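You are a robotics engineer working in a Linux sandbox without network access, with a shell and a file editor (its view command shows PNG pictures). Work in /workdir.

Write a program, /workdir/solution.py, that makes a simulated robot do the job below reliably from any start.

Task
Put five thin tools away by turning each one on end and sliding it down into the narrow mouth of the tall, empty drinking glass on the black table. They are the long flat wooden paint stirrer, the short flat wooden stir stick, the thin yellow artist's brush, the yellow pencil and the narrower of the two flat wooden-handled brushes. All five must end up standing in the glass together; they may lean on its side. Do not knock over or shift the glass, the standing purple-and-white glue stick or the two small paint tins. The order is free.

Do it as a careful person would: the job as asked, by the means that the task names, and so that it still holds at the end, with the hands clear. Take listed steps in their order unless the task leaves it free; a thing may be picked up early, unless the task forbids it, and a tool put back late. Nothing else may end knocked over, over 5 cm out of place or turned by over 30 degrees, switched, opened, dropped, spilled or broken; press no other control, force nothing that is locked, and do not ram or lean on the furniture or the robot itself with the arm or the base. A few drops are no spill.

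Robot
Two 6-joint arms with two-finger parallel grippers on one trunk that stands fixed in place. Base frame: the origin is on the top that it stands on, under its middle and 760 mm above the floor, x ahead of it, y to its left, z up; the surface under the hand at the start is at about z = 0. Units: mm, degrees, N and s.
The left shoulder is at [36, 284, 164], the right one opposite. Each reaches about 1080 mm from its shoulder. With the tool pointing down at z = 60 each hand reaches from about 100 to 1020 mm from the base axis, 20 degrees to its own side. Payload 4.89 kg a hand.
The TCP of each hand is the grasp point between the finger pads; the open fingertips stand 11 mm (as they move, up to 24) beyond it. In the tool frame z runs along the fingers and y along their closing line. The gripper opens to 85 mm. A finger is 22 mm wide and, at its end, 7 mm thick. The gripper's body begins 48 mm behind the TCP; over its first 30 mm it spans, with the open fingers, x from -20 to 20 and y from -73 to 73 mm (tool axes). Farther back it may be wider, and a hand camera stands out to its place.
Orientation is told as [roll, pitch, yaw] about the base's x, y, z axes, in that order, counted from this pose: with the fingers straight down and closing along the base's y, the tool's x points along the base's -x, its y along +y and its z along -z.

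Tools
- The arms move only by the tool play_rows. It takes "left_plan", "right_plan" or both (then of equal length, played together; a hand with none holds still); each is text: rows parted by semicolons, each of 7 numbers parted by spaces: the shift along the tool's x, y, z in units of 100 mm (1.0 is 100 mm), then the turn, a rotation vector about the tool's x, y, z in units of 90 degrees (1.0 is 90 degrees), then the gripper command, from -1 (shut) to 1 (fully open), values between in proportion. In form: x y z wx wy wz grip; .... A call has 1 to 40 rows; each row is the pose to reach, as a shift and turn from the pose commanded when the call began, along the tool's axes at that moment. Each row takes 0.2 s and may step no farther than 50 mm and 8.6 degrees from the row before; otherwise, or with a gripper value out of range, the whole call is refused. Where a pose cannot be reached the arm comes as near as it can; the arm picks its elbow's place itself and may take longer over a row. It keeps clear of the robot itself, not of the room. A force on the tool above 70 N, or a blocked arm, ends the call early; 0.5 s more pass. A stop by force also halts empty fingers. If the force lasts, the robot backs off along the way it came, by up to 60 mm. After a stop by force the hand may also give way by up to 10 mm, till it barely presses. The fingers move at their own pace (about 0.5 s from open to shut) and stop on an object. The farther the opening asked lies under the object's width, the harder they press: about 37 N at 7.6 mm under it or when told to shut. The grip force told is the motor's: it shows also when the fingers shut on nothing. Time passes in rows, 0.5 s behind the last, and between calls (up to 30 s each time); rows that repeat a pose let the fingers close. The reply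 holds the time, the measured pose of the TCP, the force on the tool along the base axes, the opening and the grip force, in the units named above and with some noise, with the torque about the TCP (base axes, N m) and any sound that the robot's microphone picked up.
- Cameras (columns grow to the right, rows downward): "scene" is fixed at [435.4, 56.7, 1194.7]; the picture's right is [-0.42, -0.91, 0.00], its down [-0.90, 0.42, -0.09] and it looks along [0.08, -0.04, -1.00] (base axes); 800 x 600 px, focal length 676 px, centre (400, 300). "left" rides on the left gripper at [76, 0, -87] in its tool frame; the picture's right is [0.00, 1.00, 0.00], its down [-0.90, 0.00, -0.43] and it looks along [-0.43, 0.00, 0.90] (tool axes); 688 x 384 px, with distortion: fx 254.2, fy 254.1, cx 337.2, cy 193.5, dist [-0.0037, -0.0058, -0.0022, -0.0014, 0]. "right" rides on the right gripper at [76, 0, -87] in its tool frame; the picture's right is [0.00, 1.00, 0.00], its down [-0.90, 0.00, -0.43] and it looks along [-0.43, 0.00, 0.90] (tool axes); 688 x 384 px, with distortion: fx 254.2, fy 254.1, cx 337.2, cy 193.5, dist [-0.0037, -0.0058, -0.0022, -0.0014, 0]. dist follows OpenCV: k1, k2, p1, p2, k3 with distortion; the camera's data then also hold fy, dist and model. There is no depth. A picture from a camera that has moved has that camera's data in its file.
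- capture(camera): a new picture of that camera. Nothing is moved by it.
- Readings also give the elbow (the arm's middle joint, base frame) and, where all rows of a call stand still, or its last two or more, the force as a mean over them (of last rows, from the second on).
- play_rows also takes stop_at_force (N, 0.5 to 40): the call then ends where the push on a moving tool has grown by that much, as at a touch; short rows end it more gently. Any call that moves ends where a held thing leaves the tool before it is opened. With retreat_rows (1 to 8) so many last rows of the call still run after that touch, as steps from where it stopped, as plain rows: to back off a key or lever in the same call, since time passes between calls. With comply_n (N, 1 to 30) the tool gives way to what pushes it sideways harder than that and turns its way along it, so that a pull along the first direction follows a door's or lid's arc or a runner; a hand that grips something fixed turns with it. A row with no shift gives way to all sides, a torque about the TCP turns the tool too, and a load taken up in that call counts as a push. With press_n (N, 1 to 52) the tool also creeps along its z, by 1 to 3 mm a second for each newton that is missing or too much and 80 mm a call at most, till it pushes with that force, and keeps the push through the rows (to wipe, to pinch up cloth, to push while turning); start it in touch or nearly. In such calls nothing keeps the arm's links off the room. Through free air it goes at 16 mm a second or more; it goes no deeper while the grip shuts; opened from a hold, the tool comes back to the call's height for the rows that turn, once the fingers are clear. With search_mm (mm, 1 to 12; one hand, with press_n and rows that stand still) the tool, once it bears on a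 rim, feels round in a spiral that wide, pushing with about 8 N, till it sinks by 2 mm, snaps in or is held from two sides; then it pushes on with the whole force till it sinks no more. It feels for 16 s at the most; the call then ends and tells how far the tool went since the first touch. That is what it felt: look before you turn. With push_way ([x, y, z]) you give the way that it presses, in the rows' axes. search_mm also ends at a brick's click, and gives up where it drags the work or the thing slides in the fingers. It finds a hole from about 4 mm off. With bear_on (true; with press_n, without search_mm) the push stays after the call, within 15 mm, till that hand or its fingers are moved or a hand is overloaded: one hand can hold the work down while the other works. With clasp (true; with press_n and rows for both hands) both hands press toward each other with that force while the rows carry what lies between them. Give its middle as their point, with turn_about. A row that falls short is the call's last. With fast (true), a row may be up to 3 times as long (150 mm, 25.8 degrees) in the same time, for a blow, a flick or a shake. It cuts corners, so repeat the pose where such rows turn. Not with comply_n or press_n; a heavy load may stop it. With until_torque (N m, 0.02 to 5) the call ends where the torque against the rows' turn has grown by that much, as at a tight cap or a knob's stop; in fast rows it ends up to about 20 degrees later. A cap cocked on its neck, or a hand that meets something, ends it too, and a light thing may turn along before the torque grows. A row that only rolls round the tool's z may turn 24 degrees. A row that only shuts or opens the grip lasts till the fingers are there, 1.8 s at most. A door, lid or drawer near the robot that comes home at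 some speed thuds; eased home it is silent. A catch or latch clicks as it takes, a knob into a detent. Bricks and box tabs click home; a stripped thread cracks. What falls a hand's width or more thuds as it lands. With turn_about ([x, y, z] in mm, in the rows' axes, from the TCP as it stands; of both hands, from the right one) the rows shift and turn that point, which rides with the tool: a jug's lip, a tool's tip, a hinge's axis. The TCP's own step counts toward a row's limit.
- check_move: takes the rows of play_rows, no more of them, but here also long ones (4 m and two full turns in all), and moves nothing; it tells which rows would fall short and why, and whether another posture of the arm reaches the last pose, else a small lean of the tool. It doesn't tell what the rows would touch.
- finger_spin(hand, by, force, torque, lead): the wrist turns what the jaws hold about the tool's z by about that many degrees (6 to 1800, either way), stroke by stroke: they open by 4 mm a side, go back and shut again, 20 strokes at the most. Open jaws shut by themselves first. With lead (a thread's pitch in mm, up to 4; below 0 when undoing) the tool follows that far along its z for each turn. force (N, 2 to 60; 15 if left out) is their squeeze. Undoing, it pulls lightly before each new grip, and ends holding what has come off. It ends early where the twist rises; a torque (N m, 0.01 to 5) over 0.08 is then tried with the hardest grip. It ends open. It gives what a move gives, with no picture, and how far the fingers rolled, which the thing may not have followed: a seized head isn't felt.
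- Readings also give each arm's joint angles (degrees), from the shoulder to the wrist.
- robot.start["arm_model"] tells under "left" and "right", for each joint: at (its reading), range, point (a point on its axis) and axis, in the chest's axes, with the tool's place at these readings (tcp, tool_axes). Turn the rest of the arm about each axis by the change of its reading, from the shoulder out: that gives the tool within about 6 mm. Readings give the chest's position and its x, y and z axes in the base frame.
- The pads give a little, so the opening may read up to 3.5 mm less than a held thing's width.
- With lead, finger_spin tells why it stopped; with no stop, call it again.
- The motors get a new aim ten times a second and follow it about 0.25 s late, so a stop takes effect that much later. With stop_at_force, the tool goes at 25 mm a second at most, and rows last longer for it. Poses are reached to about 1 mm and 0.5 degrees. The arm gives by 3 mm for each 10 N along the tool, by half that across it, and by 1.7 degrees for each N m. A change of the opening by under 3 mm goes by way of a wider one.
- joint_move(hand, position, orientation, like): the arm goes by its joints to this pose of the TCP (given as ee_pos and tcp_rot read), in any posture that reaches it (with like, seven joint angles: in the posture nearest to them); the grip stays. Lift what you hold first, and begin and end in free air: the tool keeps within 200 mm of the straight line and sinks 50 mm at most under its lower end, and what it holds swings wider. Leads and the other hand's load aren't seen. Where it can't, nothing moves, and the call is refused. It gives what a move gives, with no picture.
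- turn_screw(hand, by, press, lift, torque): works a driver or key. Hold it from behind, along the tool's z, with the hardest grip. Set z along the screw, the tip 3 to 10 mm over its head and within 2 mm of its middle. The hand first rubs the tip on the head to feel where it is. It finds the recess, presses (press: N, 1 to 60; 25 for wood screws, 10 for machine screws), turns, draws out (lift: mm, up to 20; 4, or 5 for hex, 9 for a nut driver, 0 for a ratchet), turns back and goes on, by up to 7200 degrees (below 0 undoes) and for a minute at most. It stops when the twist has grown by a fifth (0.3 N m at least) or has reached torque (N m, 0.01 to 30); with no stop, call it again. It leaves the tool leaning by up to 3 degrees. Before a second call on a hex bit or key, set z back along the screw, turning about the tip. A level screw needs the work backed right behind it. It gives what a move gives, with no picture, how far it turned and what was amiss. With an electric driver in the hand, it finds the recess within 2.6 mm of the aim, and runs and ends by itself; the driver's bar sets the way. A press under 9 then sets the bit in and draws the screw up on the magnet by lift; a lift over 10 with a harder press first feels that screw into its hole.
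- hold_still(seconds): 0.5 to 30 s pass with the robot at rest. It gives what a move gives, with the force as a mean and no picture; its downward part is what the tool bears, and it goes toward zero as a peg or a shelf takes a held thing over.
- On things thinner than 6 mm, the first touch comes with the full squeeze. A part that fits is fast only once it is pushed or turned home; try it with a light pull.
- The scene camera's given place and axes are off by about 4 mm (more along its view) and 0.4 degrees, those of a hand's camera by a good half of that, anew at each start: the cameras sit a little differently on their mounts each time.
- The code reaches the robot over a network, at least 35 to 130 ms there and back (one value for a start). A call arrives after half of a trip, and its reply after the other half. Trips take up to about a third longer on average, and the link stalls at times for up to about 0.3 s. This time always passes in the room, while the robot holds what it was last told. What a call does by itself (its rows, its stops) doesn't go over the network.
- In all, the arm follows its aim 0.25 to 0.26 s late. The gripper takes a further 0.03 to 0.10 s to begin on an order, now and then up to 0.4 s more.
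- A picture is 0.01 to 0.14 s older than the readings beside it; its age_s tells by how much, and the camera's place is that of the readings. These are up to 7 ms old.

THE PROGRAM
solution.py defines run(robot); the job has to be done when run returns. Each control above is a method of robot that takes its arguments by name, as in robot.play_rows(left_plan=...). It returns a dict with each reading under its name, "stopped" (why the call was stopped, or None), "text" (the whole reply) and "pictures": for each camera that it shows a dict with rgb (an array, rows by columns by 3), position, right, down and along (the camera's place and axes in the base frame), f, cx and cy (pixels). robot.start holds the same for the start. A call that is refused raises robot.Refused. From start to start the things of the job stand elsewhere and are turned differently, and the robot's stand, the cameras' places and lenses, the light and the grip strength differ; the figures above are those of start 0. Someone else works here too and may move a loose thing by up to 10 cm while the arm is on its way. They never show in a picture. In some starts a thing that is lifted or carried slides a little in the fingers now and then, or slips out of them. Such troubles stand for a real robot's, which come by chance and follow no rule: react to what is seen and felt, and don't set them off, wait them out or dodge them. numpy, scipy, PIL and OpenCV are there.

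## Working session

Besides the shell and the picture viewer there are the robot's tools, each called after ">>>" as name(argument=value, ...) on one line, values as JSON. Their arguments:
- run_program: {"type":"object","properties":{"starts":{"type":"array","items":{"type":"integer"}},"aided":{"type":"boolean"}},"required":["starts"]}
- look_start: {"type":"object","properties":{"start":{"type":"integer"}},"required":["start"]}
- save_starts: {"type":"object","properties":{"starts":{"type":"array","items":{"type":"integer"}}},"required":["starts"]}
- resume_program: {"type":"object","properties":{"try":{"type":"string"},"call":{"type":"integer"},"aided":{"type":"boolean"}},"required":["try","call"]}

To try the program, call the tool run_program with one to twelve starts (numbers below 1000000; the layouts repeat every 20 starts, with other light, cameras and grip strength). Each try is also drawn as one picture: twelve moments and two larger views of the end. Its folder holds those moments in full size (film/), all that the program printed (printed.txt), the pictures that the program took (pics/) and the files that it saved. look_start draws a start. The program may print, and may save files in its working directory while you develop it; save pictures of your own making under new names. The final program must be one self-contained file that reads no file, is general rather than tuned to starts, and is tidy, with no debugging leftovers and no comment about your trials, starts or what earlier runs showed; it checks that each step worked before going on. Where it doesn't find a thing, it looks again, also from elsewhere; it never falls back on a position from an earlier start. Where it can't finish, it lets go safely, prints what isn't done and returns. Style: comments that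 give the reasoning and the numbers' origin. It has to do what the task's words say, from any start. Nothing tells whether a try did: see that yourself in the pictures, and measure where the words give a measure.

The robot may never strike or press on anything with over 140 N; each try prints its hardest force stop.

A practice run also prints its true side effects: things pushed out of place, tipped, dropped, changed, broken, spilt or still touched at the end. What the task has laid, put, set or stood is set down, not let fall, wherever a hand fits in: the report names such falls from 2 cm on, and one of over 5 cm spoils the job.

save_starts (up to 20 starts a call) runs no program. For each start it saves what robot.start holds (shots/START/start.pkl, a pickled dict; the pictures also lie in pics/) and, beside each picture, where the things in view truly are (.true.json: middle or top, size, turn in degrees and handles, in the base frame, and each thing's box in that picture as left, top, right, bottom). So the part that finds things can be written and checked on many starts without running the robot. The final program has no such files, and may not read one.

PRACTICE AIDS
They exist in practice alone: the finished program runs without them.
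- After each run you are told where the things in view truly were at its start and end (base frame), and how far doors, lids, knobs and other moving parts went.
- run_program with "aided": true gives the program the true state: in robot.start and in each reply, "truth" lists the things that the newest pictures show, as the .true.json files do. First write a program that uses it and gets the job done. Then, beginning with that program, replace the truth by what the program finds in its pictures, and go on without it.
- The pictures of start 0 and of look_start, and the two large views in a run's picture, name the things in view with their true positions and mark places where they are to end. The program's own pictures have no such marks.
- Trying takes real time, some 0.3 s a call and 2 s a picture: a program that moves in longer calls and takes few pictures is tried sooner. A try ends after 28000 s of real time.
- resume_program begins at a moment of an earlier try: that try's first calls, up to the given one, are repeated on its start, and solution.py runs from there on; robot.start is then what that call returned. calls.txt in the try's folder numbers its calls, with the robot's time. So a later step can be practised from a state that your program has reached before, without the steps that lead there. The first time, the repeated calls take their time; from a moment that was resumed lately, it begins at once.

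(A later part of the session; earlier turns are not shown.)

```bash
cd /workdir; cat src/c_*.py
```

```text
# ---------------------------------------------------------------- finding things

def maximise(score, spread, rng, rounds=12, tries=160):
    """The cross-entropy method, starting at zero. score(steps, progress) rates many steps at once."""
    best, cover = np.zeros(len(spread)), np.diag(np.square(spread, dtype=float))
    for i in range(rounds):
        steps = rng.multivariate_normal(best, cover, tries, method="eigh")
        steps[0] = best
        elite = steps[np.argsort(-score(steps, i / (rounds - 1)))[:tries // 8]]
        cover = 0.3 * cover + 0.7 * (elite - best).T @ (elite - best) / len(elite)
        best = elite.mean(0)
    return best


# Upright round things: the radius and height of the rim that shows them, and the least score that
# counts as finding one (about two thirds of what they give; nothing else gives as much).
ROUND = {"stand": (170, 68, 0.25), "cup": (37, 45, 0.36), "tin": (36, 72, 0.3),
         "glue": (12, 97, 0.33), "glass": (30, 150, 0.2)}


def rim_peaks(views, kind):
    """Places where the edges in all views together lie on a level ring of a round thing's size,
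    best first, as (score, xy)."""
    radius, height, least = ROUND[kind]
    grid = Grid(2)
    edges, weights = 0, 1
    for view in views:
        grey = cv2.GaussianBlur(grid.warp(view, view.grey, height), (0, 0), 0.6)
        slope = (cv2.Sobel(grey, cv2.CV_32F, 0, 1) + 1j * cv2.Sobel(grey, cv2.CV_32F, 1, 0)) / 8
        weight = grid.weight(view, height)
        # Squared, a slope keeps its line but not its sign; 0.012 a cell is the table's own mottling.
        edges = edges + weight * slope ** 2 / (np.abs(slope) ** 2 + 0.012 ** 2)
        weights = weights + weight
    edges = (edges / weights).astype(np.complex64)
    reach = int(radius / grid.cell) + 4
    x, y = np.mgrid[-reach:reach + 1, -reach:reach + 1] * grid.cell
    ring = np.exp(-0.5 * ((np.hypot(x, y) - radius) / 2) ** 2)
    ring = ring / ring.sum() * np.exp(2j * np.arctan2(y, x))
    score = cv2.filter2D(edges.real, -1, ring.real) + cv2.filter2D(edges.imag, -1, ring.imag)
    peaks = np.argwhere((score == ndimage.maximum_filter(score, 25)) & (score > least))
    return sorted(((float(score[x, y]), grid.xy[x, y]) for x, y in peaks), key=lambda p: -p[0])


def find_round_things(views):
    """{kind: [xy, ...]}. Two things cannot share a place, so the plainer kinds are taken first:
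    a cup's rim also makes a ring of the glass's size higher up."""
    found = {kind: [] for kind in ROUND}
    for kind in ROUND:
        for _, xy in rim_peaks(views, kind):
            if all(np.linalg.norm(xy - other) > ROUND[kind][0] + ROUND[k][0] - 6
                   for k in ROUND for other in found[k]):
                found[kind].append(xy)
    return found


def rim_scores(views, centres):
    """For each view and each centre: how plainly the glass's rim shows there. It is a dark ring
    round the mouth, in which the wall mirrors the lighter room."""
    outward = heading(np.arange(0.0, 360, 4)).T
    middles = np.c_[centres, np.full(len(centres), GLASS_HEIGHT - 0.5)][:, None]
    scores = []
    for view in views:
        wall, ring = [view.sample(view.colours(0.6), view.project(middles + radius * outward)[0])
                      for radius in (GLASS_MOUTH, GLASS_MOUTH + 2)]
        darker = wall[..., 0] - ring[..., 0]
        scores.append(np.mean(wall[..., 4] * darker / (np.abs(darker) + 0.03), axis=-1))
    return np.array(scores)


def fit_glass(views, xy, rng):
    """The middle of the glass's mouth near a guess, and its score."""
    xy = xy + maximise(lambda steps, _: rim_scores(views, xy + steps).sum(0), [3, 3], rng, 7, 96)
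    return xy, float(rim_scores(views, xy[None]).mean())


# Colours as (warmth, its tolerance, redness, its tolerance, least grey), read off close pictures.
WOOD, PALE_WOOD = (0.16, 0.08, 0.035, 0.035, 0.5), (0.08, 0.06, 0.03, 0.03, 0.45)
YELLOW, ORANGE = (0.50, 0.25, 0.055, 0.04, 0.35), (0.50, 0.25, 0.13, 0.05, 0.35)
STEEL, BRASS = (-0.04, 0.07, 0.0, 0.03, 0.2), (0.11, 0.09, 0.04, 0.04, 0.35)
BRISTLE, RUBBER = (0.19, 0.09, 0.045, 0.035, 0.35), (0.10, 0.10, 0.13, 0.07, 0.35)
BLEACHED = (0.045, 0.05, 0.01, 0.025, 0.5)


def colour_match(colours, expected):
    """How well pixels of View.colours() fit a colour, 0 to 1. A burnt-out pixel may be any."""
    warmth, warmth_off, redness, redness_off, grey = np.moveaxis(np.asarray(expected, np.float32), -1, 0)
    off = ((colours[..., 1] - warmth) / warmth_off) ** 2 + ((colours[..., 2] - redness) / redness_off) ** 2
    return np.maximum(ramp(colours[..., 0], grey - 0.15, grey) / (1 + off ** 2 / 2), 0.5 * colours[..., 3])


class Tool:
    """A tool's shape. Stations count in mm from its foot, the end that goes into the glass first.
    outline: (station, half width); bands: (last station, colour); solid: the stations that may be
    gripped; thickness: None if round. `upended` is the same tool counted from its other end."""

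    def __init__(self, name, outline, bands, solid, thickness=None, reversible=False, upended=None):
        self.name, self.solid, self.flat = name, solid, thickness is not None
        self.outline, self.bands = np.array(outline, float), bands
        self.length = length = self.outline[-1, 0]
        self.thickness = thickness or 2 * self.outline[:, 1].max()
        self.may_stand = reversible or upended is None
        self.upended = upended or Tool(
            name, [(length - s, w) for s, w in outline[::-1]],
            [(length - s, colour) for s, (_, colour) in zip([0] + [end for end, _ in bands], bands)][::-1],
            (length - solid[1], length - solid[0]), thickness, reversible, self)
        # Where its edges are looked for: at both sides of 26 stations, and across each band's end.
        stations = np.linspace(3, length - 3, 26)
        ends = [(0, bands[0][1], -1)] + [(end, colour, 1) for end, colour in bands] \
            + [(end, after[1], -1) for (end, _), after in zip(bands, bands[1:])]
        edges = [(s, side, 0, self.colour(s), 0.75 / 52) for s in stations for side in (-1, 1)] \
            + [(s, side, way, colour, 0.25 / 3 / len(ends)) for s, colour, way in ends for side in (-0.3, 0, 0.3)]
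        self.stations, self.sides, self.ways, self.colours, self.weights = map(np.array, zip(*edges))

    def half_width(self, station):
        return np.interp(station, *self.outline.T)

    def colour(self, station):
        return next(colour for end, colour in self.bands if station <= end)

    def balls(self, lie):
        """Its body as rows of x, y, z and radius: along the axis and, if flat, along both edges."""
        stations = np.linspace(2, self.length - 2, int(self.length / 3))
        half = self.half_width(stations)
        radius = np.minimum(half, self.thickness / 2)
        return np.vstack([np.c_[lie.at(stations) + side * (half - radius)[:, None] * lie.across, radius]
                          for side in ((-1, -0.4, 0.4, 1) if self.flat else (0,))])


def lolly_outline(length, half):
    end = [(half * (1 - np.cos(a)), half * np.sin(a)) for a in np.radians([15, 40, 65, 90])]
    return [(0, end[0][1])] + end + [(length - s, w) for s, w in end[::-1]] + [(length, end[0][1])]


def chip_brush(name, half, wood):
    return Tool(name, [(0, 3), (2, 4.5), (6, 7.7), (15, 9.2), (35, 10.2), (55, 9.7), (75, 8.2), (90, 7.6),
                       (100, 8.2), (110, 0.65 * half), (120, half - 1), (128, half), (194, half)],
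                [(128, wood), (160, STEEL), (194, BRISTLE)], (10, 160), thickness=6)


# Sizes as measured in close pictures. Brushes stand on their handles, which spares the bristles.
STICK = Tool("stir stick", lolly_outline(150, 9), [(150, WOOD)], (6, 144), thickness=2, reversible=True)
PADDLE = Tool("paint stirrer", lolly_outline(250, 13), [(250, WOOD)], (10, 240), thickness=4, reversible=True)
PENCIL = Tool("pencil", [(0, 3.7), (24, 3.9), (160, 3.9), (172, 0.8)],
              [(10, RUBBER), (23.5, STEEL), (160, YELLOW), (172, WOOD)], (6, 160), reversible=True)
ARTIST_BRUSH = Tool("artist's brush", [(0, 1.4), (40, 3.0), (85, 4), (120, 4), (134, 3.6), (145, 3.3), (180, 4.4)],
                    [(134, ORANGE), (168, BRASS), (180, BRASS)], (50, 168))
NARROW_BRUSH, WIDE_BRUSH = chip_brush("narrow brush", 15.5, PALE_WOOD), chip_brush("wide brush", 24, BLEACHED)

# The glass: 150 mm tall, its floor 14 mm thick, the inner radius 28.5 mm at the mouth and 24 mm
# at the floor.
GLASS_HEIGHT, GLASS_FLOOR, GLASS_MOUTH, GLASS_WELL = 150.0, 14.0, 28.5, 24.0


class Lie:
    """How a tool lies (or many guesses at once): its foot, its axis from the foot up, and the way
    its width runs, which is level unless given."""

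    def __init__(self, foot, axis, across=None):
        self.foot, self.axis = np.asarray(foot, float), unit(axis)
        across = np.cross(UP + [1e-6, 0, 0], self.axis) if across is None else across
        self.across = unit(across - self.axis * np.sum(across * self.axis, -1, keepdims=True))
        self.normal = np.cross(self.axis, self.across)

    def at(self, stations):
        stations = np.asarray(stations, float)
        if self.foot.ndim == 1:
            return self.foot + stations[..., None] * self.axis
        return self.foot[:, None] + stations[..., None] * self.axis[:, None]

    def pick(self, i):
        return Lie(self.foot[i], self.axis[i], self.across[i])

    def off(self, other, length):
        """How far its ends are from those of another lie, at the most."""
        return np.linalg.norm(self.at([0, length]) - other.at([0, length]), axis=-1).max(-1)

    def upended(self, length):
        return Lie(self.at(length), -self.axis, -self.across)

    def stepped(self, steps, length):
        """Moved by steps of (along; foot across, foot normal; head across, head normal; roll in
        degrees)."""
        along, foot_a, foot_n, head_a, head_n, roll = np.moveaxis(steps[..., None], -2, 0)
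        foot = self.foot + along * self.axis + foot_a * self.across + foot_n * self.normal
        axis = length * self.axis + (head_a - foot_a) * self.across + (head_n - foot_n) * self.normal
        return Lie(foot, axis, np.cos(np.radians(roll)) * self.across + np.sin(np.radians(roll)) * self.normal)

    def out_of(self, pose):
        """From the tool frame of a hand at this pose to the base frame."""
        return Lie(pose[0] + pose[1] @ self.foot, pose[1] @ self.axis, pose[1] @ self.across)

    def into(self, pose):
        return self.out_of((-pose[1].T @ pose[0], pose[1].T))


def edge_scores(view, tool, lies, blur):
    """For many lies: how plainly the tool's edges show, with its colour on their inner side, and
    the share of them that is in sight."""
    points, half = lies.at(tool.stations), tool.half_width(tool.stations)
    sideways = unit(np.cross(lies.axis, lies.foot - view.eye))[:, None]
    if tool.flat:
        # Seen face on, its outline is that of the nearer face; seen edge on, that of the nearer edge.
        facing, edge_on = [np.sum(sideways * way[:, None], -1, keepdims=True) for way in (lies.across, lies.normal)]
        for way, size, share in ((lies.normal, tool.thickness / 2, facing), (lies.across, half[:, None], edge_on)):
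            toward = np.sign(np.sum((view.eye - lies.foot) * way, -1, keepdims=True)) * way
            points = points + toward[:, None] * size * share ** 16
        half = half * np.abs(facing[..., 0]) + tool.thickness / 2 * np.abs(edge_on[..., 0])
    pixels, depth = view.project(points)
    to_side = view.project(points + sideways * half[..., None])[0] - pixels
    lengthways = unit(view.project(points + lies.axis[:, None])[0] - pixels)
    gap, width = 0.4 + blur, np.linalg.norm(to_side, axis=-1, keepdims=True)
    side, way = tool.sides[:, None], tool.ways[:, None]
    edge = pixels + side * to_side
    outward = np.where(way == 0, side * unit(to_side), way * lengthways)
    image = view.colours(blur)
    inner = view.sample(image, edge - outward * np.where(way == 0, np.minimum(gap, width), gap))
    outer = view.sample(image, edge + outward * gap)
    # The colour is judged deeper inside, where the background does not bleed in.
    core = view.sample(image, edge - outward * np.where(way == 0, np.minimum(2.5 * gap, width), 2.5 * gap))
    contrast = np.linalg.norm((inner - outer)[..., :3] * [0.7, 1, 1], axis=-1)
    seen = inner[..., 4] * outer[..., 4] * (depth > 30)
    plain = colour_match(core, tool.colours) * contrast / (contrast + 0.08)
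    return (plain * seen) @ tool.weights, seen @ tool.weights


def lie_scores(views, tool, lies, blur=0.6):
    """The mean score over the views; what no view shows earns little."""
    batches = [lies.pick(slice(first, first + 500)) for first in range(0, len(lies.foot), 500)]
    total, seen = sum(np.hstack([edge_scores(view, tool, batch, blur) for batch in batches]) for view in views)
    return total / np.maximum(seen, 0.6 * len(views))


def lie_score(views, tool, lie):
    return float(lie_scores(views, tool, lie.stepped(np.zeros((1, 6)), tool.length))[0]) if views else 0.0


def fit_lie(views, tool, lie, spread, rng, rounds=12, cost=lambda lies: 0):
    """The lie near this one that fits the views best, and its score."""
    def score(steps, progress):
        lies = lie.stepped(steps, tool.length)
        return lie_scores(views, tool, lies, 2.0 if progress < 0.2 else 1.2 if progress < 0.5 else 0.6) - cost(lies)

    best = lie.stepped(maximise(score, spread, rng, rounds), tool.length)
    return best, lie_score(views, tool, best)


def distinct(tool, lies, scores, count, apart):
    """The best-scoring lies whose ends differ by `apart` mm at least."""
    scores, chosen = scores.copy(), []
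    while len(chosen) < count and len(scores) and scores.max() > 0.05:
        chosen.append(lies.pick(np.argmax(scores)))
        scores[lies.off(chosen[-1], tool.length) < apart] = 0
    return chosen


def find_near(views, tool, lie, rng):
    """A lying tool's lie and its score. Its sides alone would also fit if it had been pushed along
    its own length, so all of that line is tried."""
    pushed = lie.stepped(np.outer(np.arange(-100, 101, 2), [1, 0, 0, 0, 0, 0]), tool.length)
    guesses = [lie] + distinct(tool, pushed, lie_scores(views, tool, pushed, 2.0), 1, 0)
    return max((fit_lie(views, tool, guess, [3, 2, 3, 2, 3, 4 * tool.flat], rng) for guess in guesses),
               key=lambda fit: fit[1])


def find_in_fingers(views, tool, in_hand, pose, rng):
    """A held tool's lie and its score. It may have slid between the pads or swung about them, but
    it stays midway between the fingers."""
    def unlikely(lies):
        """An end may be hidden or pale, so without a cost the fit would drift along the sides."""
        return 0.01 * np.abs((lies.at([0, tool.length]) - pose[0]) @ pose[1][:, 1]).sum(1) \
            + 0.003 * np.abs(np.sum((lies.foot - pose[0]) * lies.axis, 1) - in_hand.foot @ in_hand.axis)

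    def refined(guess):
        return fit_lie(views, tool, guess, [3, 1, 4, 0.7, 1.5, 0], rng, cost=unlikely)

    lie, score = refined(in_hand.out_of(pose))
    if score > 0.45:
        return lie, score
    pads = np.array([0, 0, 15.0])
    station = (pads - in_hand.foot) @ in_hand.axis
    swing, slide, lift = np.array(list(product(np.radians(np.arange(-100, 101, 1.5)), range(-32, 33, 4),
                                               range(-8, 9, 4)))).T[..., None]
    axes = np.cos(swing) * in_hand.axis + np.sin(swing) * in_hand.normal
    feet = in_hand.at(station) + lift * np.cross(axes, in_hand.across) + (slide - station) * axes
    guesses = Lie(pose[0] + feet @ pose[1].T, axes @ pose[1].T, pose[1] @ in_hand.across)
    fits = [refined(guess) for guess in distinct(tool, guesses, lie_scores(views, tool, guesses, 2.0), 5, 10)]
    # It is believed to have moved only if that fits clearly better.
    other, other_score = max(fits, key=lambda fit: fit[1], default=(lie, 0))
    return (other, other_score) if other_score > score + 0.05 else (lie, score)


def find_in_glass(views, tool, lie, glass, rng):
    """The best lie of a tool with its foot on the glass's floor, and its score. It is looked for
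    near the given lie, and then leaning on every side of the rim."""
    def outside(lies):
        at_rim = lies.foot + lies.axis * (GLASS_HEIGHT - lies.foot[:, 2:]) / lies.axis[:, 2:]
        return 0.02 * (np.maximum(np.linalg.norm(lies.foot[:, :2] - glass, axis=1) - GLASS_WELL, 0)
                       + np.maximum(np.linalg.norm(at_rim[:, :2] - glass, axis=1) - GLASS_MOUTH, 0)
                       + np.maximum(np.abs(lies.foot[:, 2] - GLASS_FLOOR) - 2, 0))

    def refined(guess):
        return fit_lie(views, tool, guess, [1, 3, 3, 5, 5, 12 * tool.flat], rng, cost=outside)

    fits = [refined(lie)]
    if fits[0][1] < 0.45:
        count = 12000
        feet = np.r_[glass, GLASS_FLOOR] + heading(rng.uniform(0, 360, count)).T * rng.uniform(0, 22, (count, 1))
        leaning = rng.uniform(0, 360, count)
        at_rim = np.r_[glass, GLASS_HEIGHT] + heading(leaning).T * rng.uniform(12, 27, (count, 1))
        guesses = Lie(feet, at_rim - feet, heading(leaning + rng.normal(90, 30, count)).T)
        fits += [refined(guess) for guess in distinct(tool, guesses, lie_scores(views, tool, guesses, 1.2), 4, 10)]
    return max(fits, key=lambda fit: fit[1] + 0.04 * (fit is fits[0]))


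def best_views(views, tool, lie, count=5):
    """The views that show most of a lie in most pixels."""
    def worth(view):
        pixels, depth = view.project(lie.at(np.linspace(0, tool.length, 9)))
        return np.mean(view.sample(view.seen, pixels)) ** 2 / np.linalg.norm(lie.at(tool.length / 2) - view.eye)

    return [view for view in sorted(views, key=worth, reverse=True)[:count] if worth(view) > 0.3 / 900]


class Votes:
    """Where in the room the views agree on a narrow streak of a tool's colour."""

    LEVELS = np.arange(2, 166, 5)

    def __init__(self, views):
        self.grid = Grid(3)
        streaks = []
        for view in views:
            colours = view.colours(0.6)
            warm = colours[..., 1] * ramp(colours[..., 0], 0.3, 0.45)
            # Warmer than the surroundings, and no wider than 31 px: 30 mm seen from 250 mm.
            narrow = cv2.morphologyEx(warm, cv2.MORPH_TOPHAT, np.ones((31, 31), np.uint8))
            streaks.append(np.dstack([ramp(narrow, 0.03, 0.08) * ramp(warm, 0.4, 0.3),
                                      colour_match(colours, YELLOW) * ramp(narrow, 0.1, 0.25),
                                      colour_match(colours, ORANGE) * ramp(narrow, 0.1, 0.25)]).astype(np.float32))
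        layers = []
        for z in self.LEVELS:
            weights = [self.grid.weight(view, z)[..., None] for view in views]
            layers.append(sum(w * self.grid.warp(view, s, z) for view, s, w in zip(views, streaks, weights))
                          / (sum(weights) + 0.7))
        self.votes = np.stack(layers, axis=2)
        self.low, self.cell = np.r_[self.grid.low, self.LEVELS[0]], np.array([3, 3, 5])

    def guesses(self, tool, rng, count=14):
        """Lies along lines through two well-voted cells, the best of them and all different."""
        colours = [colour for _, colour in tool.bands]
        votes = self.votes[..., 1 if YELLOW in colours else 2 if ORANGE in colours else 0]
        # Of each column of cells only the best height counts.
        tops = votes.max(2)
        cells = np.argwhere(tops > 0.3 * tops.max())
        points = self.low + self.cell * np.c_[cells, votes.argmax(2)[tuple(cells.T)]]
        if len(points) < 2:
            return []
        odds = tops[tuple(cells.T)].astype(float) ** 2
        a, b = points.astype(np.float32)[rng.choice(len(points), (2, 600000), p=odds / odds.sum())]
        apart = np.linalg.norm(a - b, axis=1) / tool.length
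        a, b = [p[(apart > 0.25) & (apart < 0.9)][:100000] for p in (a, b)]
        lies = Lie(a - unit(b - a) * rng.uniform(0, 0.4 * tool.length, (len(a), 1)), b - a)

        def mean_votes(stations):
            return sum(ndimage.map_coordinates(votes, ((lies.foot + s * lies.axis - self.low) / self.cell).T,
                                               order=0, mode="nearest") for s in stations) / len(stations)

        stations = [s for s in np.linspace(4, tool.length - 4, 16)
                    if tool.colour(s) in (WOOD, PALE_WOOD, YELLOW, ORANGE, BRISTLE)]
        blank = [s for s in np.linspace(4, tool.length - 4, 16) if tool.colour(s) == STEEL]
        score = mean_votes(stations) - 0.3 * mean_votes([-10, tool.length + 10] + blank)
        return distinct(tool, lies, score, count, 22)


def search_tool(views, votes, tool, rng):
    """The lies of a tool that the views allow, best first, as (score, lie)."""
    found = []
    for lie in votes.guesses(tool, rng):
        near = best_views(views, tool, lie)
        if len(near) >= 2:
            lie, score = fit_lie(near, tool, lie, [7, 3, 4, 3, 4, 0], rng, rounds=7)
            found.append((score, lie, near))
    found = [fit_lie(near, tool, lie, [3, 1.5, 2, 1.5, 2, 0], rng, rounds=8) + (near,)
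             for _, lie, near in sorted(found, key=lambda f: -f[0])[:4]]
    return sorted(((score, lie) for lie, score, near in found if not is_wide_brush(near, tool, lie, score, rng)),
                  key=lambda f: -f[0])


def is_wide_brush(views, tool, lie, score, rng):
    """The two flat brushes differ in little but the width of the head."""
    return tool is NARROW_BRUSH and fit_lie(views, WIDE_BRUSH, lie, [2, 1, 1, 2, 1, 10], rng, rounds=9)[1] > score


def wide_brush_beside(views, narrow, rng):
    """The wide brush's lie, or None. It matters only where it leaves the fingers little room, so it
    is looked for at both sides of the narrow one, with gaps of 10 to 30 mm."""
    guesses = [narrow.stepped(np.array([0, side * (20 + gap), 0, side * (40 + gap), 0, 0]), WIDE_BRUSH.length)
               for side in (-1, 1) for gap in (10, 30)]
    near = best_views(views, NARROW_BRUSH, narrow)
    lie, score = max((fit_lie(near, WIDE_BRUSH, guess, [6, 5, 3, 5, 5, 12], rng, rounds=14) for guess in guesses),
                     key=lambda fit: fit[1] * (ball_gap(WIDE_BRUSH.balls(fit[0]), NARROW_BRUSH.balls(narrow)) > -3))
    LOG('wide', round(score, 2), DESC(WIDE_BRUSH, lie), lie.across)  #D
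    return lie if score > 0.25 else None


def rested(tool, lie):
    """Its shaded underside makes a tool seem up to 6 mm too high: that near the table, it lies on it."""
    ends = lie.at([0, tool.length])
    if ends[:, 2].mean() > tool.thickness / 2 + 6:
        return lie
    ends[:, 2] = tool.thickness / 2
    return Lie(ends[0], ends[1] - ends[0])


def clutter_map(views):
    """A grid, and for each cell how far from plain table or cloth it looks (0 to 1): edges and
    colour count, and so does being unseen."""
    grid = Grid(3)
    clutter, weights = 0.3, 0.3
    for view in views:
        colours = view.colours(1.2)
        slope = np.hypot(*[cv2.Sobel(colours[..., 0], cv2.CV_32F, x, 1 - x) for x in (0, 1)]) / 8
        marked = np.maximum(ramp(slope, 0.008, 0.02), ramp(np.hypot(colours[..., 1], colours[..., 2]), 0.06, 0.12))
        weight = grid.weight(view, 0)
        clutter, weights = clutter + weight * grid.warp(view, marked.astype(np.float32), 0), weights + weight
    return grid, ndimage.gaussian_filter(clutter / weights, 3)
```

```bash
cd /workdir; cat src/d_*.py
```

```text
# ---------------------------------------------------------------- the arms

def angle_about(axis, a, b):
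    """The turn about an axis that takes the direction a to b (radians)."""
    return np.arctan2(axis @ np.cross(a, b), a @ b - (a @ axis) * (b @ axis))


def shifted(pose, shift):
    return pose[0] + shift, pose[1]


def blend(a, b, share):
    return a[0] + share * (b[0] - a[0]), a[1] @ turn(share * turn_between(a[1], b[1]))


class Chain:
    """One arm's six joints, from the start's arm model. The shoulder, the elbow and the first
    wrist joint turn about parallel axes, which gives the joints of a pose in closed form."""

    USED = [0, 1, 3, 4, 5, 6]       # the model lists seven joints; the third is fixed

    def __init__(self, start, side):
        model = start["arm_model"][side]
        chest = np.array(start["chest axes"], float)
        self.home = np.radians(model["at"])[self.USED]
        self.limits = np.radians(model["range"])[self.USED] + np.radians([6, -6])
        self.points = np.array(model["point"])[self.USED] @ chest + start["chest position"]
        self.axes = unit(np.array(model["axis"])[self.USED] @ chest)
        self.home_pose = read_pose(start, side)
        self.hand_length = (self.home_pose[0] - self.points[4]) @ self.home_pose[1][:, 2]

    def forward(self, joints):
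        """The hand's pose, and the arm's corners from the elbow to the wrist's middle."""
        axes, shift, points = np.eye(3), np.zeros(3), []
        for point, axis, angle in zip(self.points, self.axes, joints - self.home):
            points.append(axes @ point + shift)
            axes = axes @ turn(axis * angle)
            shift = points[-1] - axes @ point
        pose = axes @ self.home_pose[0] + shift, axes @ self.home_pose[1]
        return pose, np.array(points[2:5] + [pose[0] - self.hand_length * pose[1][:, 2]])

    def inverse(self, pose):
        """The joints for a pose in the start's posture, or None where it is out of reach or the
        wrist comes within 20 degrees of folding flat, where small moves take large turns."""
        base, shoulder, elbow, wrist = self.points[:4]
        swivel, hinge, _, _, tilt, roll = self.axes
        home, middle = [p - self.hand_length * axes[:, 2] - base for p, axes in (self.home_pose, pose)]
        offset = home @ hinge / np.linalg.norm(middle[:2])
        if abs(offset) > 0.9:
            return None
        aside = np.sign(angle_about(swivel, hinge, home)) * np.arccos(offset)
        swivelled = angle_about(swivel, turn(swivel * aside) @ hinge, middle)
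        middle, axes = turn(-swivel * swivelled) @ middle, turn(-swivel * swivelled) @ pose[1]
        x_home, _, z_home = self.home_pose[1].T
        pitched = angle_about(hinge, np.cross(hinge, z_home), np.cross(hinge, axes[:, 2]))
        reach = middle + turn(hinge * pitched) @ (wrist - base - home) + base - shoulder
        upper, fore, reach = [v - hinge * (v @ hinge) for v in (elbow - shoulder, wrist - elbow, reach)]
        bend = (reach @ reach - upper @ upper - fore @ fore) / (2 * np.linalg.norm(upper) * np.linalg.norm(fore))
        if abs(bend) > 0.97 or abs(axes[:, 2] @ hinge) > np.cos(np.radians(20)):
            return None
        bent_home = angle_about(hinge, upper, fore)
        bent = np.sign(bent_home) * np.arccos(bend) - bent_home
        raised = angle_about(hinge, upper + turn(hinge * bent) @ fore, reach)
        axes = turn(-hinge * pitched) @ axes
        tilted = angle_about(tilt, z_home, axes[:, 2])
        rolled = angle_about(roll, x_home, turn(-tilt * tilted) @ axes[:, 0])
        signs = np.r_[1, np.sign(self.axes[1:4] @ hinge), 1, 1]
        joints = self.home + signs * [swivelled, raised, bent, pitched - raised - bent, tilted, rolled]
        centres = self.limits.mean(1)
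        joints = centres + (joints - centres + np.pi) % (2 * np.pi) - np.pi
        return joints if np.all((joints > self.limits[:, 0]) & (joints < self.limits[:, 1])) else None


def read_pose(reply, side):
    return (np.array(reply[side + "_ee_pos"], float),
            Rotation.from_euler("xyz", reply[side + "_tcp_rot"], degrees=True).as_matrix() @ HAND_DOWN)


class Setback(Exception):
    """A step did not work; the tool in question gets another try."""


class Arm:
    """Moves one arm and keeps its latest readings. While it holds a tool, `held` is that tool
    and its lie in the tool frame."""

    def __init__(self, robot, side):
        self.robot, self.side, self.other = robot, side, None
        self.chain, self.mount = Chain(robot.start, side), Mount()
        self.asked, self.held = 85.0, None
        self.note(robot.start)

    def note(self, reply):
        self.pose = read_pose(reply, self.side)
        self.joints = np.radians(reply[self.side + "_joint angles"])[Chain.USED]
        self.opening = float(reply[self.side + "_opening"])
        self.force = np.array(reply[self.side + "_ft_force"], float)

    @property
    def is_empty(self):
        """Of shut fingers: they read up to 0.3 mm on nothing, and 1.5 on the thinnest tool."""
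        return self.opening < 0.8

    def play(self, poses, **options):
        """Goes through poses, a row each. Tells whether it was stopped by a touch or a block."""
        for first in range(0, len(poses), 40):
            place, axes = self.pose
            rows = [np.r_[(p - place) @ axes / 100, turn_between(axes, r) * 2 / np.pi, self.asked / 42.5 - 1]
                    for p, r in poses[first:first + 40]]
            plan = "; ".join(" ".join(f"{value:.5f}" for value in row) for row in rows)
            reply = self.robot.play_rows(**{self.side + "_plan": plan}, **options)
            self.note(reply)
            self.other.note(reply)
            if any(arm.held and arm.is_empty for arm in (self, self.other)):
                raise Setback("it slipped out of the fingers")
            if reply["stopped"]:
                return True
        return False

    def follow(self, paths):
        """Goes along paths, each a function from 0..1 to a pose, easing into and out of each.
        Rows stay within 42 mm and 7 degrees, a little under what play_rows allows."""
        poses = []
        for path in paths:
            probes = [path(share) for share in np.linspace(0, 1, 21)]
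            pace = max(max(np.linalg.norm(a[0] - b[0]) / 42, np.linalg.norm(turn_between(a[1], b[1])) / np.radians(7))
                       for a, b in zip(probes, probes[1:]))
            shares = np.linspace(0, 1, int(1.5 * 20 * pace) + 2)[1:]      # easing peaks at 1.5 times the mean
            poses += [path(s * s * (3 - 2 * s)) for s in shares]
        if self.play(poses + poses[-1:]):
            raise Setback(f"the {self.side} arm was stopped on its way")

    def line(self, *poses):
        """Straight lines through poses."""
        self.follow([lambda s, a=a, b=b: blend(a, b, s) for a, b in zip((self.pose,) + poses, poses)])

    def swing(self, corners, goal):
        """To a pose through sets of joint angles, all joints turning evenly between them."""
        corners = [self.joints] + corners
        poses = [self.pose] + [self.chain.forward(joints)[0] for joints in corners[1:-1]] + [goal]

        def leg(i):
            # The model is off by up to 1 mm; blending that out makes each leg end where it should.
            model = [self.chain.forward(joints)[0] for joints in corners[i:i + 2]]
            misses = [(p[0] - m[0], m[1].T @ p[1]) for p, m in zip(poses[i:], model)]

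            def path(share):
                place, axes = self.chain.forward(corners[i] + share * (corners[i + 1] - corners[i]))[0]
                shift, twist = blend(*misses, share)
                return place + shift, axes @ twist
            return path

        self.follow([leg(i) for i in range(len(corners) - 1)])

    def settle(self, pose):
        """A long move ends up to 3 mm off. Short ones after it bring that down to half a mm; they
        aim a little short, as the joints overshoot when they break loose."""
        for _ in range(4):
            if np.linalg.norm(pose[0] - self.pose[0]) < 0.6 \
                    and np.linalg.norm(turn_between(self.pose[1], pose[1])) < np.radians(0.4):
                break
            self.line(blend(self.pose, pose, 0.65))

    def feel(self, pose, force, step):
        """Toward a pose in rows of `step` mm, until a touch of `force` N. Tells whether it touched."""
        count = int(np.linalg.norm(pose[0] - self.pose[0]) / step) + 1
        return self.play([blend(self.pose, pose, (i + 1) / count) for i in range(count)], stop_at_force=force)

    def grip(self, opening):
        self.asked = float(np.clip(opening, 0, 85))
        self.play([self.pose] * 3)

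    def look(self):
        picture = self.robot.capture(camera=self.side)["pictures"][self.side]
        return View(picture, self.pose, self.opening, self.mount)

    def eye_pose(self, eye, yaw, lift):
        """The hand's pose that puts its camera at `eye`."""
        axes = hand_axes(yaw, lift)
        return np.asarray(eye, float) - axes @ self.mount.place, axes
```

```bash
cd /workdir; cat src/e_*.py
```

```text
# ---------------------------------------------------------------- keeping clear, and planning

def cylinder_balls(xy, radius, height, lowest=0.0):
    """The side and top of an upright cylinder as balls (rows of x, y, z and radius)."""
    size = min(radius, 8.0)
    rings = [(radius - size, z, 12) for z in np.arange(height - 2 * size, lowest, -12)] \
        + [(r, height - size, 14) for r in np.arange(radius - 2 * size, 0, -14)] + [(radius - size, height - size, 5)]
    return np.array([(xy[0] + r * np.cos(a), xy[1] + r * np.sin(a), z, size) for r, z, pitch in rings
                     for a in np.linspace(0, 2 * np.pi, int(2 * np.pi * r / pitch) + 1, endpoint=False)])


def hand_boxes(opening):
    """The hand as boxes in the tool frame, mirrored in y: their low corners, their high corners,
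    and how far each is padded all round. The first two are a finger's thin end and its holder;
    the others are about 3 mm larger than side views of the hand show them."""
    half, tip = opening / 2, fingertip(opening)
    boxes = np.array([(-11, half, tip - 10, 11, half + 7, tip, 0),
                      (-11, half, tip - 38, 11, half + 15, tip - 10, 0),
                      (-23, 0, -38, 23, half + 40, tip - 38, 0),            # the fingers' links
                      (-23, 0, -80, 23, 66 + half / 4, -38, 0),
                      (0, 0, -180, 0, 0, -105, 42),                         # the round body
                      (-58, 0, -175, -30, 17, -80, 4),                      # the block and plug on its back
                      (40, 0, -125, 98, 14, -75, 6)], float)                # the camera
    return boxes[:, :3], boxes[:, 3:6], boxes[:, 6]


def arm_balls(pose, corners):
    """The forearm and the wrist's three housings: 45 mm in radius, and 62 at the joints."""
    flange = pose[0] - 160 * pose[1][:, 2]
    ends = np.vstack([corners, flange])
    links = [np.linspace(a, b, n) for a, b, n in zip(ends, ends[1:], (9, 3, 3, 3))]
    return np.vstack([np.c_[np.vstack(links), np.full(18, 45)], np.c_[corners, np.full(4, 62)]])


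class Room:
    """What is known to be where. `lying` and `inside` (the glass) map names to (tool, lie)."""

    def __init__(self):
        self.round = {kind: [] for kind in ROUND}
        self.glass = None
        self.lying, self.inside = {}, {}
        self.doubts = []        # balls round places where something may stand
        self.bedded = set()     # the names of tools that seem to lie on something flat, as on the canvas
        self.misses = []        # where the fingers have failed to take a tool

    @property
    def top(self):
        """The height of the glass with all that stands in it."""
        return max([GLASS_HEIGHT] + [lie.at(tool.length)[2] for tool, lie in self.inside.values()])

    def is_taken(self, tool, lie):
        """Whether another tool is known to be along most of this lie."""
        points = np.c_[lie.at(np.linspace(0, tool.length, 9)), np.zeros(9)]
        return any(np.median([ball_gap(point[None], other.balls(its_lie)) for point in points]) < 2
                   for name, (other, its_lie) in {**self.lying, **self.inside}.items() if name != tool.name)

    def is_in_glass(self, tool, lie):
        middle = lie.at(tool.length / 2)
        return abs(lie.axis[2]) > 0.8 and np.linalg.norm(middle[:2] - self.glass) < GLASS_MOUTH + 5

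    def obstacles(self, arm, but=None):
        """Everything that an arm must keep clear of, as balls: but for one tool, by its name."""
        parts = [cylinder_balls(xy, ROUND[kind][0] + 2, ROUND[kind][1] + 1)
                 for kind in ("stand", "cup", "tin", "glue") for xy in self.round[kind]]
        # The jar, tub and bottles on the stand reach 132 mm from its middle and are up to 192 mm high.
        parts += [cylinder_balls(xy, 132, 195, 68) for xy in self.round["stand"]]
        parts += self.doubts + ([] if self.glass is None else [cylinder_balls(self.glass, 32, GLASS_HEIGHT)])
        parts += [tool.balls(lie) for name, (tool, lie) in {**self.lying, **self.inside}.items() if name != but]
        other = arm.other
        hand = np.array([(0, -40, -5, 32), (0, 40, -5, 32), (0, -35, -55, 45), (0, 35, -55, 45),
                         (0, 0, -110, 50), (-45, 0, -100, 28), (75, 0, -100, 42)], float)
        parts += [arm_balls(other.pose, other.chain.forward(other.joints)[1]),
                  np.c_[other.pose[0] + hand[:, :3] @ other.pose[1].T, hand[:, 3]]]
        if other.held:
            parts.append(other.held[0].balls(other.held[1].out_of(other.pose)))
        return np.vstack(parts)


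def gaps(arm, joints, opening, obstacles, pose=None):
    """How far the fingers' ends, and how far the rest of the arm, are from the nearest obstacle.
    Flat things are not mapped (canvas, rag, beads: up to 25 mm), so the hand's body stays above
    that, and the arm above the 45 mm of a cup that may have been overlooked."""
    model_pose, corners = arm.chain.forward(joints)
    place, axes = pose or model_pose
    (low, high, padding), links = hand_boxes(opening), arm_balls(model_pose, corners)
    near = obstacles[np.abs(obstacles[:, :3] - place).max(1) < 260]
    local = (near[:, None, :3] - place) @ axes
    local[..., 1] = np.abs(local[..., 1])
    apart = np.linalg.norm(np.maximum(np.maximum(low - local, local - high), 0), axis=2) - near[:, 3:]
    apart = apart.min(0, initial=999) - padding
    down = axes[2] * [1, 0, 1]
    lowest = place[2] + np.minimum(low * down, high * down).sum(1) - high[:, 1] * abs(axes[2, 1]) - padding
    return apart[:2].min(), min(apart[2:].min(), lowest[2:].min() - 12, lowest[4:].min() - 25,
                                ball_gap(links, obstacles), np.min(links[:, 2] - links[:, 3]) - 45)


def pose_gaps(arm, pose, opening, obstacles):
    """As gaps(), for a pose; far below zero if the arm does not reach it."""
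    joints = arm.chain.inverse(pose)
    return (-99, -99) if joints is None else gaps(arm, joints, opening, obstacles, pose)


def plan_route(room, arm, goal):
    """Sets of joint angles that lead to a pose with 20 mm to spare, or with as much as its two ends
    have; None if there are none. The least detour upward from either end is taken."""
    obstacles, opening = room.obstacles(arm), max(arm.opening, arm.asked)

    def gap(joints):
        pose = arm.chain.forward(joints)[0]
        least = min(*gaps(arm, joints, opening, obstacles), pose[0][2] - 25)
        if arm.held:
            balls = arm.held[0].balls(arm.held[1].out_of(pose))[::5]
            least = min(least, ball_gap(balls, obstacles), balls[:, 2].min() - 10)
        return least

    def is_clear(a, b, wanted):
        count = int(np.abs(a - b).max() / np.radians(2)) + 2
        return all(gap(joints) > wanted for joints in np.linspace(a, b, count))

    end = arm.chain.inverse(goal)
    if end is not None:
        rises = (0, 50, 110, 190, 290)
        for first, last in sorted(((a, b) for a in rises for b in rises), key=sum):
            up = arm.chain.inverse(shifted(arm.pose, first * UP)) if first else arm.joints
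            over = arm.chain.inverse(shifted(goal, last * UP))
            if up is not None and over is not None and is_clear(up, over, 20) \
                    and is_clear(arm.joints, up, min(20, gap(arm.joints)) - 3) \
                    and is_clear(over, end, min(20, gap(end)) - 3):
                return [up] * bool(first) + [over] + [end] * bool(last)
    return None


# Where a camera has what it looks at (tool frame): well above the fingers in its picture, or
# 35 degrees to the side, which lets it look down on a thing without the hand being over it.
AHEAD, ASIDE = np.array([-0.31, 0, 0.95]), np.array([0, 0.57, 0.82])


def looking_pose(room, arm, target, away, yaw, lift=0.0, roll=0.0, sight=AHEAD):
    """A pose whose camera sees a point from `away` mm or as much farther, or turned as little, as
    it takes to keep clear."""
    obstacles = room.obstacles(arm)
    for swerve, share in ((0, 1), (0, 0.5), (40, 1), (-40, 1), (90, 0.5), (-90, 0.5), (180, 0.5)):
        axes = turn(heading(yaw + swerve) * np.radians(roll * share)) @ hand_axes(yaw + swerve, lift * share)
        for more in (0, 40, 80, 140):
            pose = target - axes @ (arm.mount.place + (away + more) * sight), axes
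            if min(pose_gaps(arm, pose, 85, obstacles)) > 25:
                return pose
    raise Setback(f"the {arm.side} camera has no place to look from")


# With a tool standing on the glass's floor, the fingers are 3 mm above the rim at this station.
RIM_STATION = GLASS_HEIGHT - GLASS_FLOOR + 3
# A tool that cannot be held that high is let go at most this far above the floor.
MOST_DROP = 17.0


def fingertip_low(pose, opening):
    """The height of the fingertips' lower corner."""
    return pose[0][2] + fingertip(opening) * pose[1][2, 2] - 11 * abs(pose[1][2, 0])


class Grasp:
    """The fingers close across a tool's width and meet its axis at `slant` degrees, the hand
    leaning toward its upper end, and the camera toward its foot unless `flipped`. The fingertips'
    deeper corner lies `depth` mm under the axis at `station`, or as deep as the surface under the
    tool allows; `play` is the gap at either side before closing."""

    def __init__(self, tool, lie, bedded, slant, station, depth, play, flipped=False):
        self.tool, self.lie, self.station, self.play = tool, lie, station, play
        self.choices = bedded, slant, station, depth, play, flipped
        # The fingertips stay half a mm above the surface.
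        height = tool.thickness / 2 - 0.5 if bedded else (lie.at(station)[2] - 0.5) / max(lie.normal[2], 0.01)
        self.depth, self.on_surface = min(depth, height), height < depth
        sine, cosine = np.sin(np.radians(slant)), np.cos(np.radians(slant))
        # The other corner of the 22 mm wide fingertip is the lowest point once the tool is upright.
        self.drop = max(0.0, RIM_STATION - (station - 22 * sine))
        # The stations that the pads cover, where a flat tool's whole edge counts.
        under = self.depth + tool.flat * tool.thickness / 2
        first = station - min(under * sine / max(cosine, 1e-6), 22 / sine - under * cosine / sine)
        last = station + under * cosine / sine
        self.cover = min(last, tool.solid[1]) - max(first, tool.solid[0])
        self.width = 2 * tool.half_width(np.linspace(first, last, 9)).max()
        self.opening = self.width + 2 * play
        x, z = cosine * lie.normal - sine * lie.axis, -sine * lie.normal - cosine * lie.axis
        corner = lie.at(station) - self.depth * lie.normal
        axes = np.column_stack([x, -lie.across if np.cross(z, x) @ lie.across < 0 else lie.across, z])
        self.pose = corner + 11 * x - fingertip(self.width) * z, axes * [-1, -1, 1] if flipped else axes

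    def at(self, lie):
        """The same grasp for a slightly different lie."""
        return Grasp(self.tool, lie, *self.choices)

    def above(self, height):
        return shifted(self.pose, height * self.lie.normal)


def grasp_options(room, tool, lie, for_glass):
    """Grasps of a tool counted from one of its ends, with costs that count like mm of missing
    clearance. For the glass the fingers take the upper end, at a slant that has the hand pointing
    14 to 35 degrees down at the mouth, since a level hand would bring the wrist near the table.
    Other grasps only serve to carry the tool to where there is room."""
    if for_glass:
        ways = product((55, 62, 69, 76), tool.solid[1] + np.array([10, 6, 2, -2, -6, -12]), [False])
    else:
        ways = product((90, 76, 69, 60, 50), np.arange(tool.solid[0] + 22, tool.solid[1], 6), (False, True))
    # The hand may lean to either side of a round tool, which gets a finger out of a narrow gap.
    for (slant, station, flipped), roll in product(ways, (0,) if tool.flat else (0, -20, 20, -45, 45)):
        # The end of a fingertip rides up over a thin tool on a surface, where its corner does not.
        if tool.thickness < 5 and slant > 70 \
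                or sum(np.linalg.norm(lie.at(station) - miss) < 12 for miss in room.misses) > 1:
            continue
        rolled = Lie(lie.foot, lie.axis, turn(lie.axis * np.radians(roll)) @ np.cross(UP, lie.axis))
        group = []
        for depth in (3.5, 6, 10, 15):
            if roll and lie.at(station)[2] < depth + 16:        # the lower finger would meet the table
                break
            for play in (6, 4, 2.7, 2):
                grasp = Grasp(tool, rolled, tool.name in room.bedded, slant, station, depth, play, flipped)
                # The farther inside the pads a tool lies, the farther it may slide before it is lost.
                cost = 0.3 * max(0, 13 - grasp.cover) + 0.03 * max(0, 22 - grasp.cover) + 0.3 * (6 - play) \
                    + 0.2 * max(0, 6 - grasp.depth) + 0.08 * (15 - grasp.depth) + 0.03 * abs(roll)
                if for_glass:
                    cost += 0.2 * grasp.drop + 0.03 * abs(slant - 62)
                else:
                    cost += 0.02 * (90 - slant) + 0.03 * abs(station - 11 - tool.length / 2) \
                        + 2 * (not tool.may_stand) + flipped
                if grasp.cover > min(6, 1.5 * tool.thickness) and (grasp.drop <= MOST_DROP or not for_glass):
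                    group.append((cost, grasp))
            if grasp.on_surface:
                break
        if group:
            yield sorted(group, key=lambda option: option[0])


def plan_grasp(room, arm, tool, lie, for_glass):
    """The best grasp that keeps clear of everything else, or None."""
    groups = [group for way_up, its_lie in ((tool, lie), (tool.upended, lie.upended(tool.length)))
              if way_up.may_stand or not for_glass for group in grasp_options(room, way_up, its_lie, for_glass)]
    obstacles = room.obstacles(arm, but=tool.name)
    best_cost, best = np.inf, None
    for group in sorted(groups, key=lambda group: group[0][0]):
        for cost, grasp in group:
            rest = 0
            for height in (0, 15, 40):
                if cost >= best_cost:
                    break
                fingers, rest = pose_gaps(arm, grasp.above(height), grasp.opening, obstacles)
                # While another kind of grasp is left to try, a finger wants a gap 4.5 mm wider than
                # itself. As the last resort it may graze a neighbour, which gives way.
                tight = min(fingers - 1, fingers + grasp.play - 4.5) < 0 if for_glass else fingers < -0.5
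                cost += np.inf if tight or rest < 0 else max(0, 4 - fingers) + 0.05 * max(0, 25 - rest)
            if cost < best_cost:
                best_cost, best = cost, grasp
            if rest < -12:      # the grasps of a group differ by less than that
                break
    return best


def carrying_pose(in_hand, lie):
    """The hand's pose that brings a held tool to a lie."""
    axes = np.column_stack([lie.axis, lie.across, lie.normal]) @ np.vstack([in_hand.axis, in_hand.across, in_hand.normal])
    return lie.foot - axes @ in_hand.foot, axes


def plan_lay_down(room, arm, clutter):
    """A lie for the held tool on plain table or cloth near by, if possible with room to take it
    for the glass, and the hand's pose that brings it or the fingertips down there."""
    (tool, in_hand), (grid, marks) = arm.held, clutter
    now = in_hand.out_of(arm.pose)
    middles = np.c_[grid.xy[::6, ::6].reshape(-1, 2), np.full(grid.xy[::6, ::6].size // 2, tool.thickness / 2)]
    options = []
    for swerve in range(-180, 180, 20):
        axis = heading(bearing(-arm.pose[1][:, 0] * np.sign(-in_hand.axis[0])) + swerve)
        # 15 mm beyond either end and 30 mm to either side, for the fingers.
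        patch = np.array([s * axis + t * np.cross(UP, axis) for t in (-30, -10, 10, 30)
                          for s in np.linspace(-1, 1, 15) * (tool.length / 2 + 15)])
        cells = ((middles[:, None] + patch)[..., :2] - grid.low) / grid.cell
        worst = ndimage.map_coordinates(marks, np.moveaxis(cells, -1, 0), order=0, cval=1).max(1)
        costs = np.linalg.norm(middles - now.at(tool.length / 2), axis=1) + abs(swerve) + 1500 * np.maximum(worst, 0.12)
        options += [(costs[i], middles[i], axis) for i in np.flatnonzero(worst < 0.35)]
    options = sorted(options, key=lambda option: option[0])[:2000]
    # A flat tool that has turned its faces to the pads is set down askew, so that it tips over flat.
    roll = np.radians(20) * (tool.flat and arm.opening < 12)
    obstacles = room.obstacles(arm)
    for needs_room, (_, middle, axis) in product((True, False), options):
        lie = Lie(middle - axis * tool.length / 2, axis)
        if ball_gap(tool.balls(lie)[::5], obstacles) < 35:
            continue
        pose = carrying_pose(in_hand, Lie(lie.foot, axis, turn(axis * roll) @ lie.across))
        pose = shifted(pose, max(0.0, -fingertip_low(pose, arm.opening)) * UP)
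        way_up, its_lie = (tool, lie) if tool.may_stand else (tool.upended, lie.upended(tool.length))
        then = Grasp(way_up, its_lie, False, 66, way_up.solid[1], 6, 6)
        if pose_gaps(arm, pose, arm.opening + 12, obstacles)[1] > 5 * needs_room \
                and (not needs_room or min(pose_gaps(arm, then.pose, then.opening, obstacles)) > 8) \
                and plan_route(room, arm, shifted(pose, 45 * UP)):
            return lie, pose
    raise Setback("there is no free place to lay it down")


# The hand comes at the glass on this heading: from its own side, and away from the stand.
APPROACH = -30.0
# The order of the work, and where each tool's axis is to meet the glass's floor and the level of
# its rim, in mm (ahead, to the left) of its middle as the hand sees it. Each leans toward its own
# part of the wall and leaves the near side free for the next; short before long, so that no tool
# already standing is in the fingers' way.
SLOTS = {STICK: ((13, 0), (22, 0)), NARROW_BRUSH: ((4, 0), (14, 0)), ARTIST_BRUSH: ((-4, -13), (1, -21)),
         PENCIL: ((-4, 14), (1, 21)), PADDLE: ((-12, 0), (-17, 0))}


def plan_way_in(room, arm, slot, blocked, rng):
    """The lie on the glass's floor that the held tool can reach by sliding along its own axis, as
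    near its slot as the others allow, and away from lies that proved `blocked`. Also tells how
    far above that lie the fingers have to stop; below zero, how much deeper they could go."""
    tool, in_hand = arm.held
    count = 3000
    spread = rng.uniform(0, 1, (count, 1, 1)) ** 2
    spread[0] = 0
    aside = spread * rng.normal(0, 14, (count, 2, 2))
    swerve = np.round(spread[:, 0, 0] * rng.normal(0, 3, count)).clip(-5, 5) * 15
    to_base = turn(UP * np.radians(APPROACH))[:2, :2]
    ends = np.dstack([room.glass + (np.array(slot) + aside) @ to_base.T,
                      np.tile([GLASS_FLOOR, GLASS_HEIGHT], (count, 1))])
    lies = Lie(ends[:, 0], ends[:, 1] - ends[:, 0], heading(APPROACH + swerve + 90).T)

    def half_width(stations):
        """Of the room that it sweeps: all that is lower on the tool passes each station."""
        return np.interp(stations, tool.outline[:, 0], np.maximum.accumulate(tool.outline[:, 1]))

    # The wall must not be touched at all: 0.5 N at the rim would begin to tip the glass.
    stations = np.array([1, 14, 70, GLASS_HEIGHT - GLASS_FLOOR])
    half = half_width(stations)
    radius = np.minimum(half, tool.thickness / 2)
    wall = np.interp(stations, [0, stations[-1]], [GLASS_WELL, GLASS_MOUTH]) - radius
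    to_wall = np.min([wall - np.linalg.norm((lies.at(stations) + side * (half - radius)[:, None]
                                             * lies.across[:, None])[..., :2] - room.glass, axis=2)
                      for side in (-1, 1)], axis=(0, 2))
    to_others = np.full(count, 9.0)
    for other, lie in room.inside.values():
        balls = other.balls(lie)[::2]
        along, across, normal = [way @ balls[:, :3].T - np.sum(way * lies.foot, 1, keepdims=True)
                                 for way in (lies.axis, lies.across, lies.normal)]
        half = half_width(along)
        radius = np.minimum(half, tool.thickness / 2)
        apart = np.hypot(np.maximum(np.abs(across) - half + radius, 0), normal) - radius - balls[:, 3]
        to_others = np.minimum(to_others, apart.min(1))
    costs = 0.1 * np.linalg.norm(aside, axis=2).sum(1) + 0.02 * np.abs(swerve) \
        + 1.5 * np.maximum(0, 3 - to_wall) + np.maximum(0, 2.5 - to_others) + np.where(to_wall < 1.5, np.inf, 0)
    for lie in blocked:
        costs += 0.5 * np.maximum(0, 14 - np.linalg.norm(lie.at([0, stations[-1]]) - ends, axis=2).sum(1))

    obstacles = room.obstacles(arm)
    best_cost, best = np.inf, None
    for i in np.argsort(costs)[:300]:
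        if costs[i] >= best_cost:
            break
        lie = lies.pick(i)
        pose = carrying_pose(in_hand, lie)
        drop = max(-10.0, GLASS_HEIGHT + 3 - fingertip_low(pose, arm.opening))
        fingers, rest = np.min([pose_gaps(arm, shifted(pose, (max(drop, 0) + rise) * lie.axis), arm.opening + 7, obstacles)
                                for rise in (0, 20, 150)], axis=0)
        cost = costs[i] + 0.7 * max(0, 2 - fingers) + 0.3 * max(0, 5 - rest)
        if rest > -3 and drop < MOST_DROP + 6 and cost < best_cost:
            best_cost, best = cost, (lie, drop)
    if best is None:
        raise Setback("it cannot be brought into the glass as it is held")
    LOG('way in', round(best_cost, 1), 'ab', (best[0].at([0, 136])[:, :2] - room.glass) @ to_base, 'drop', round(best[1], 1), 'az', round(bearing(-best[0].normal)))  #D
    return best
```

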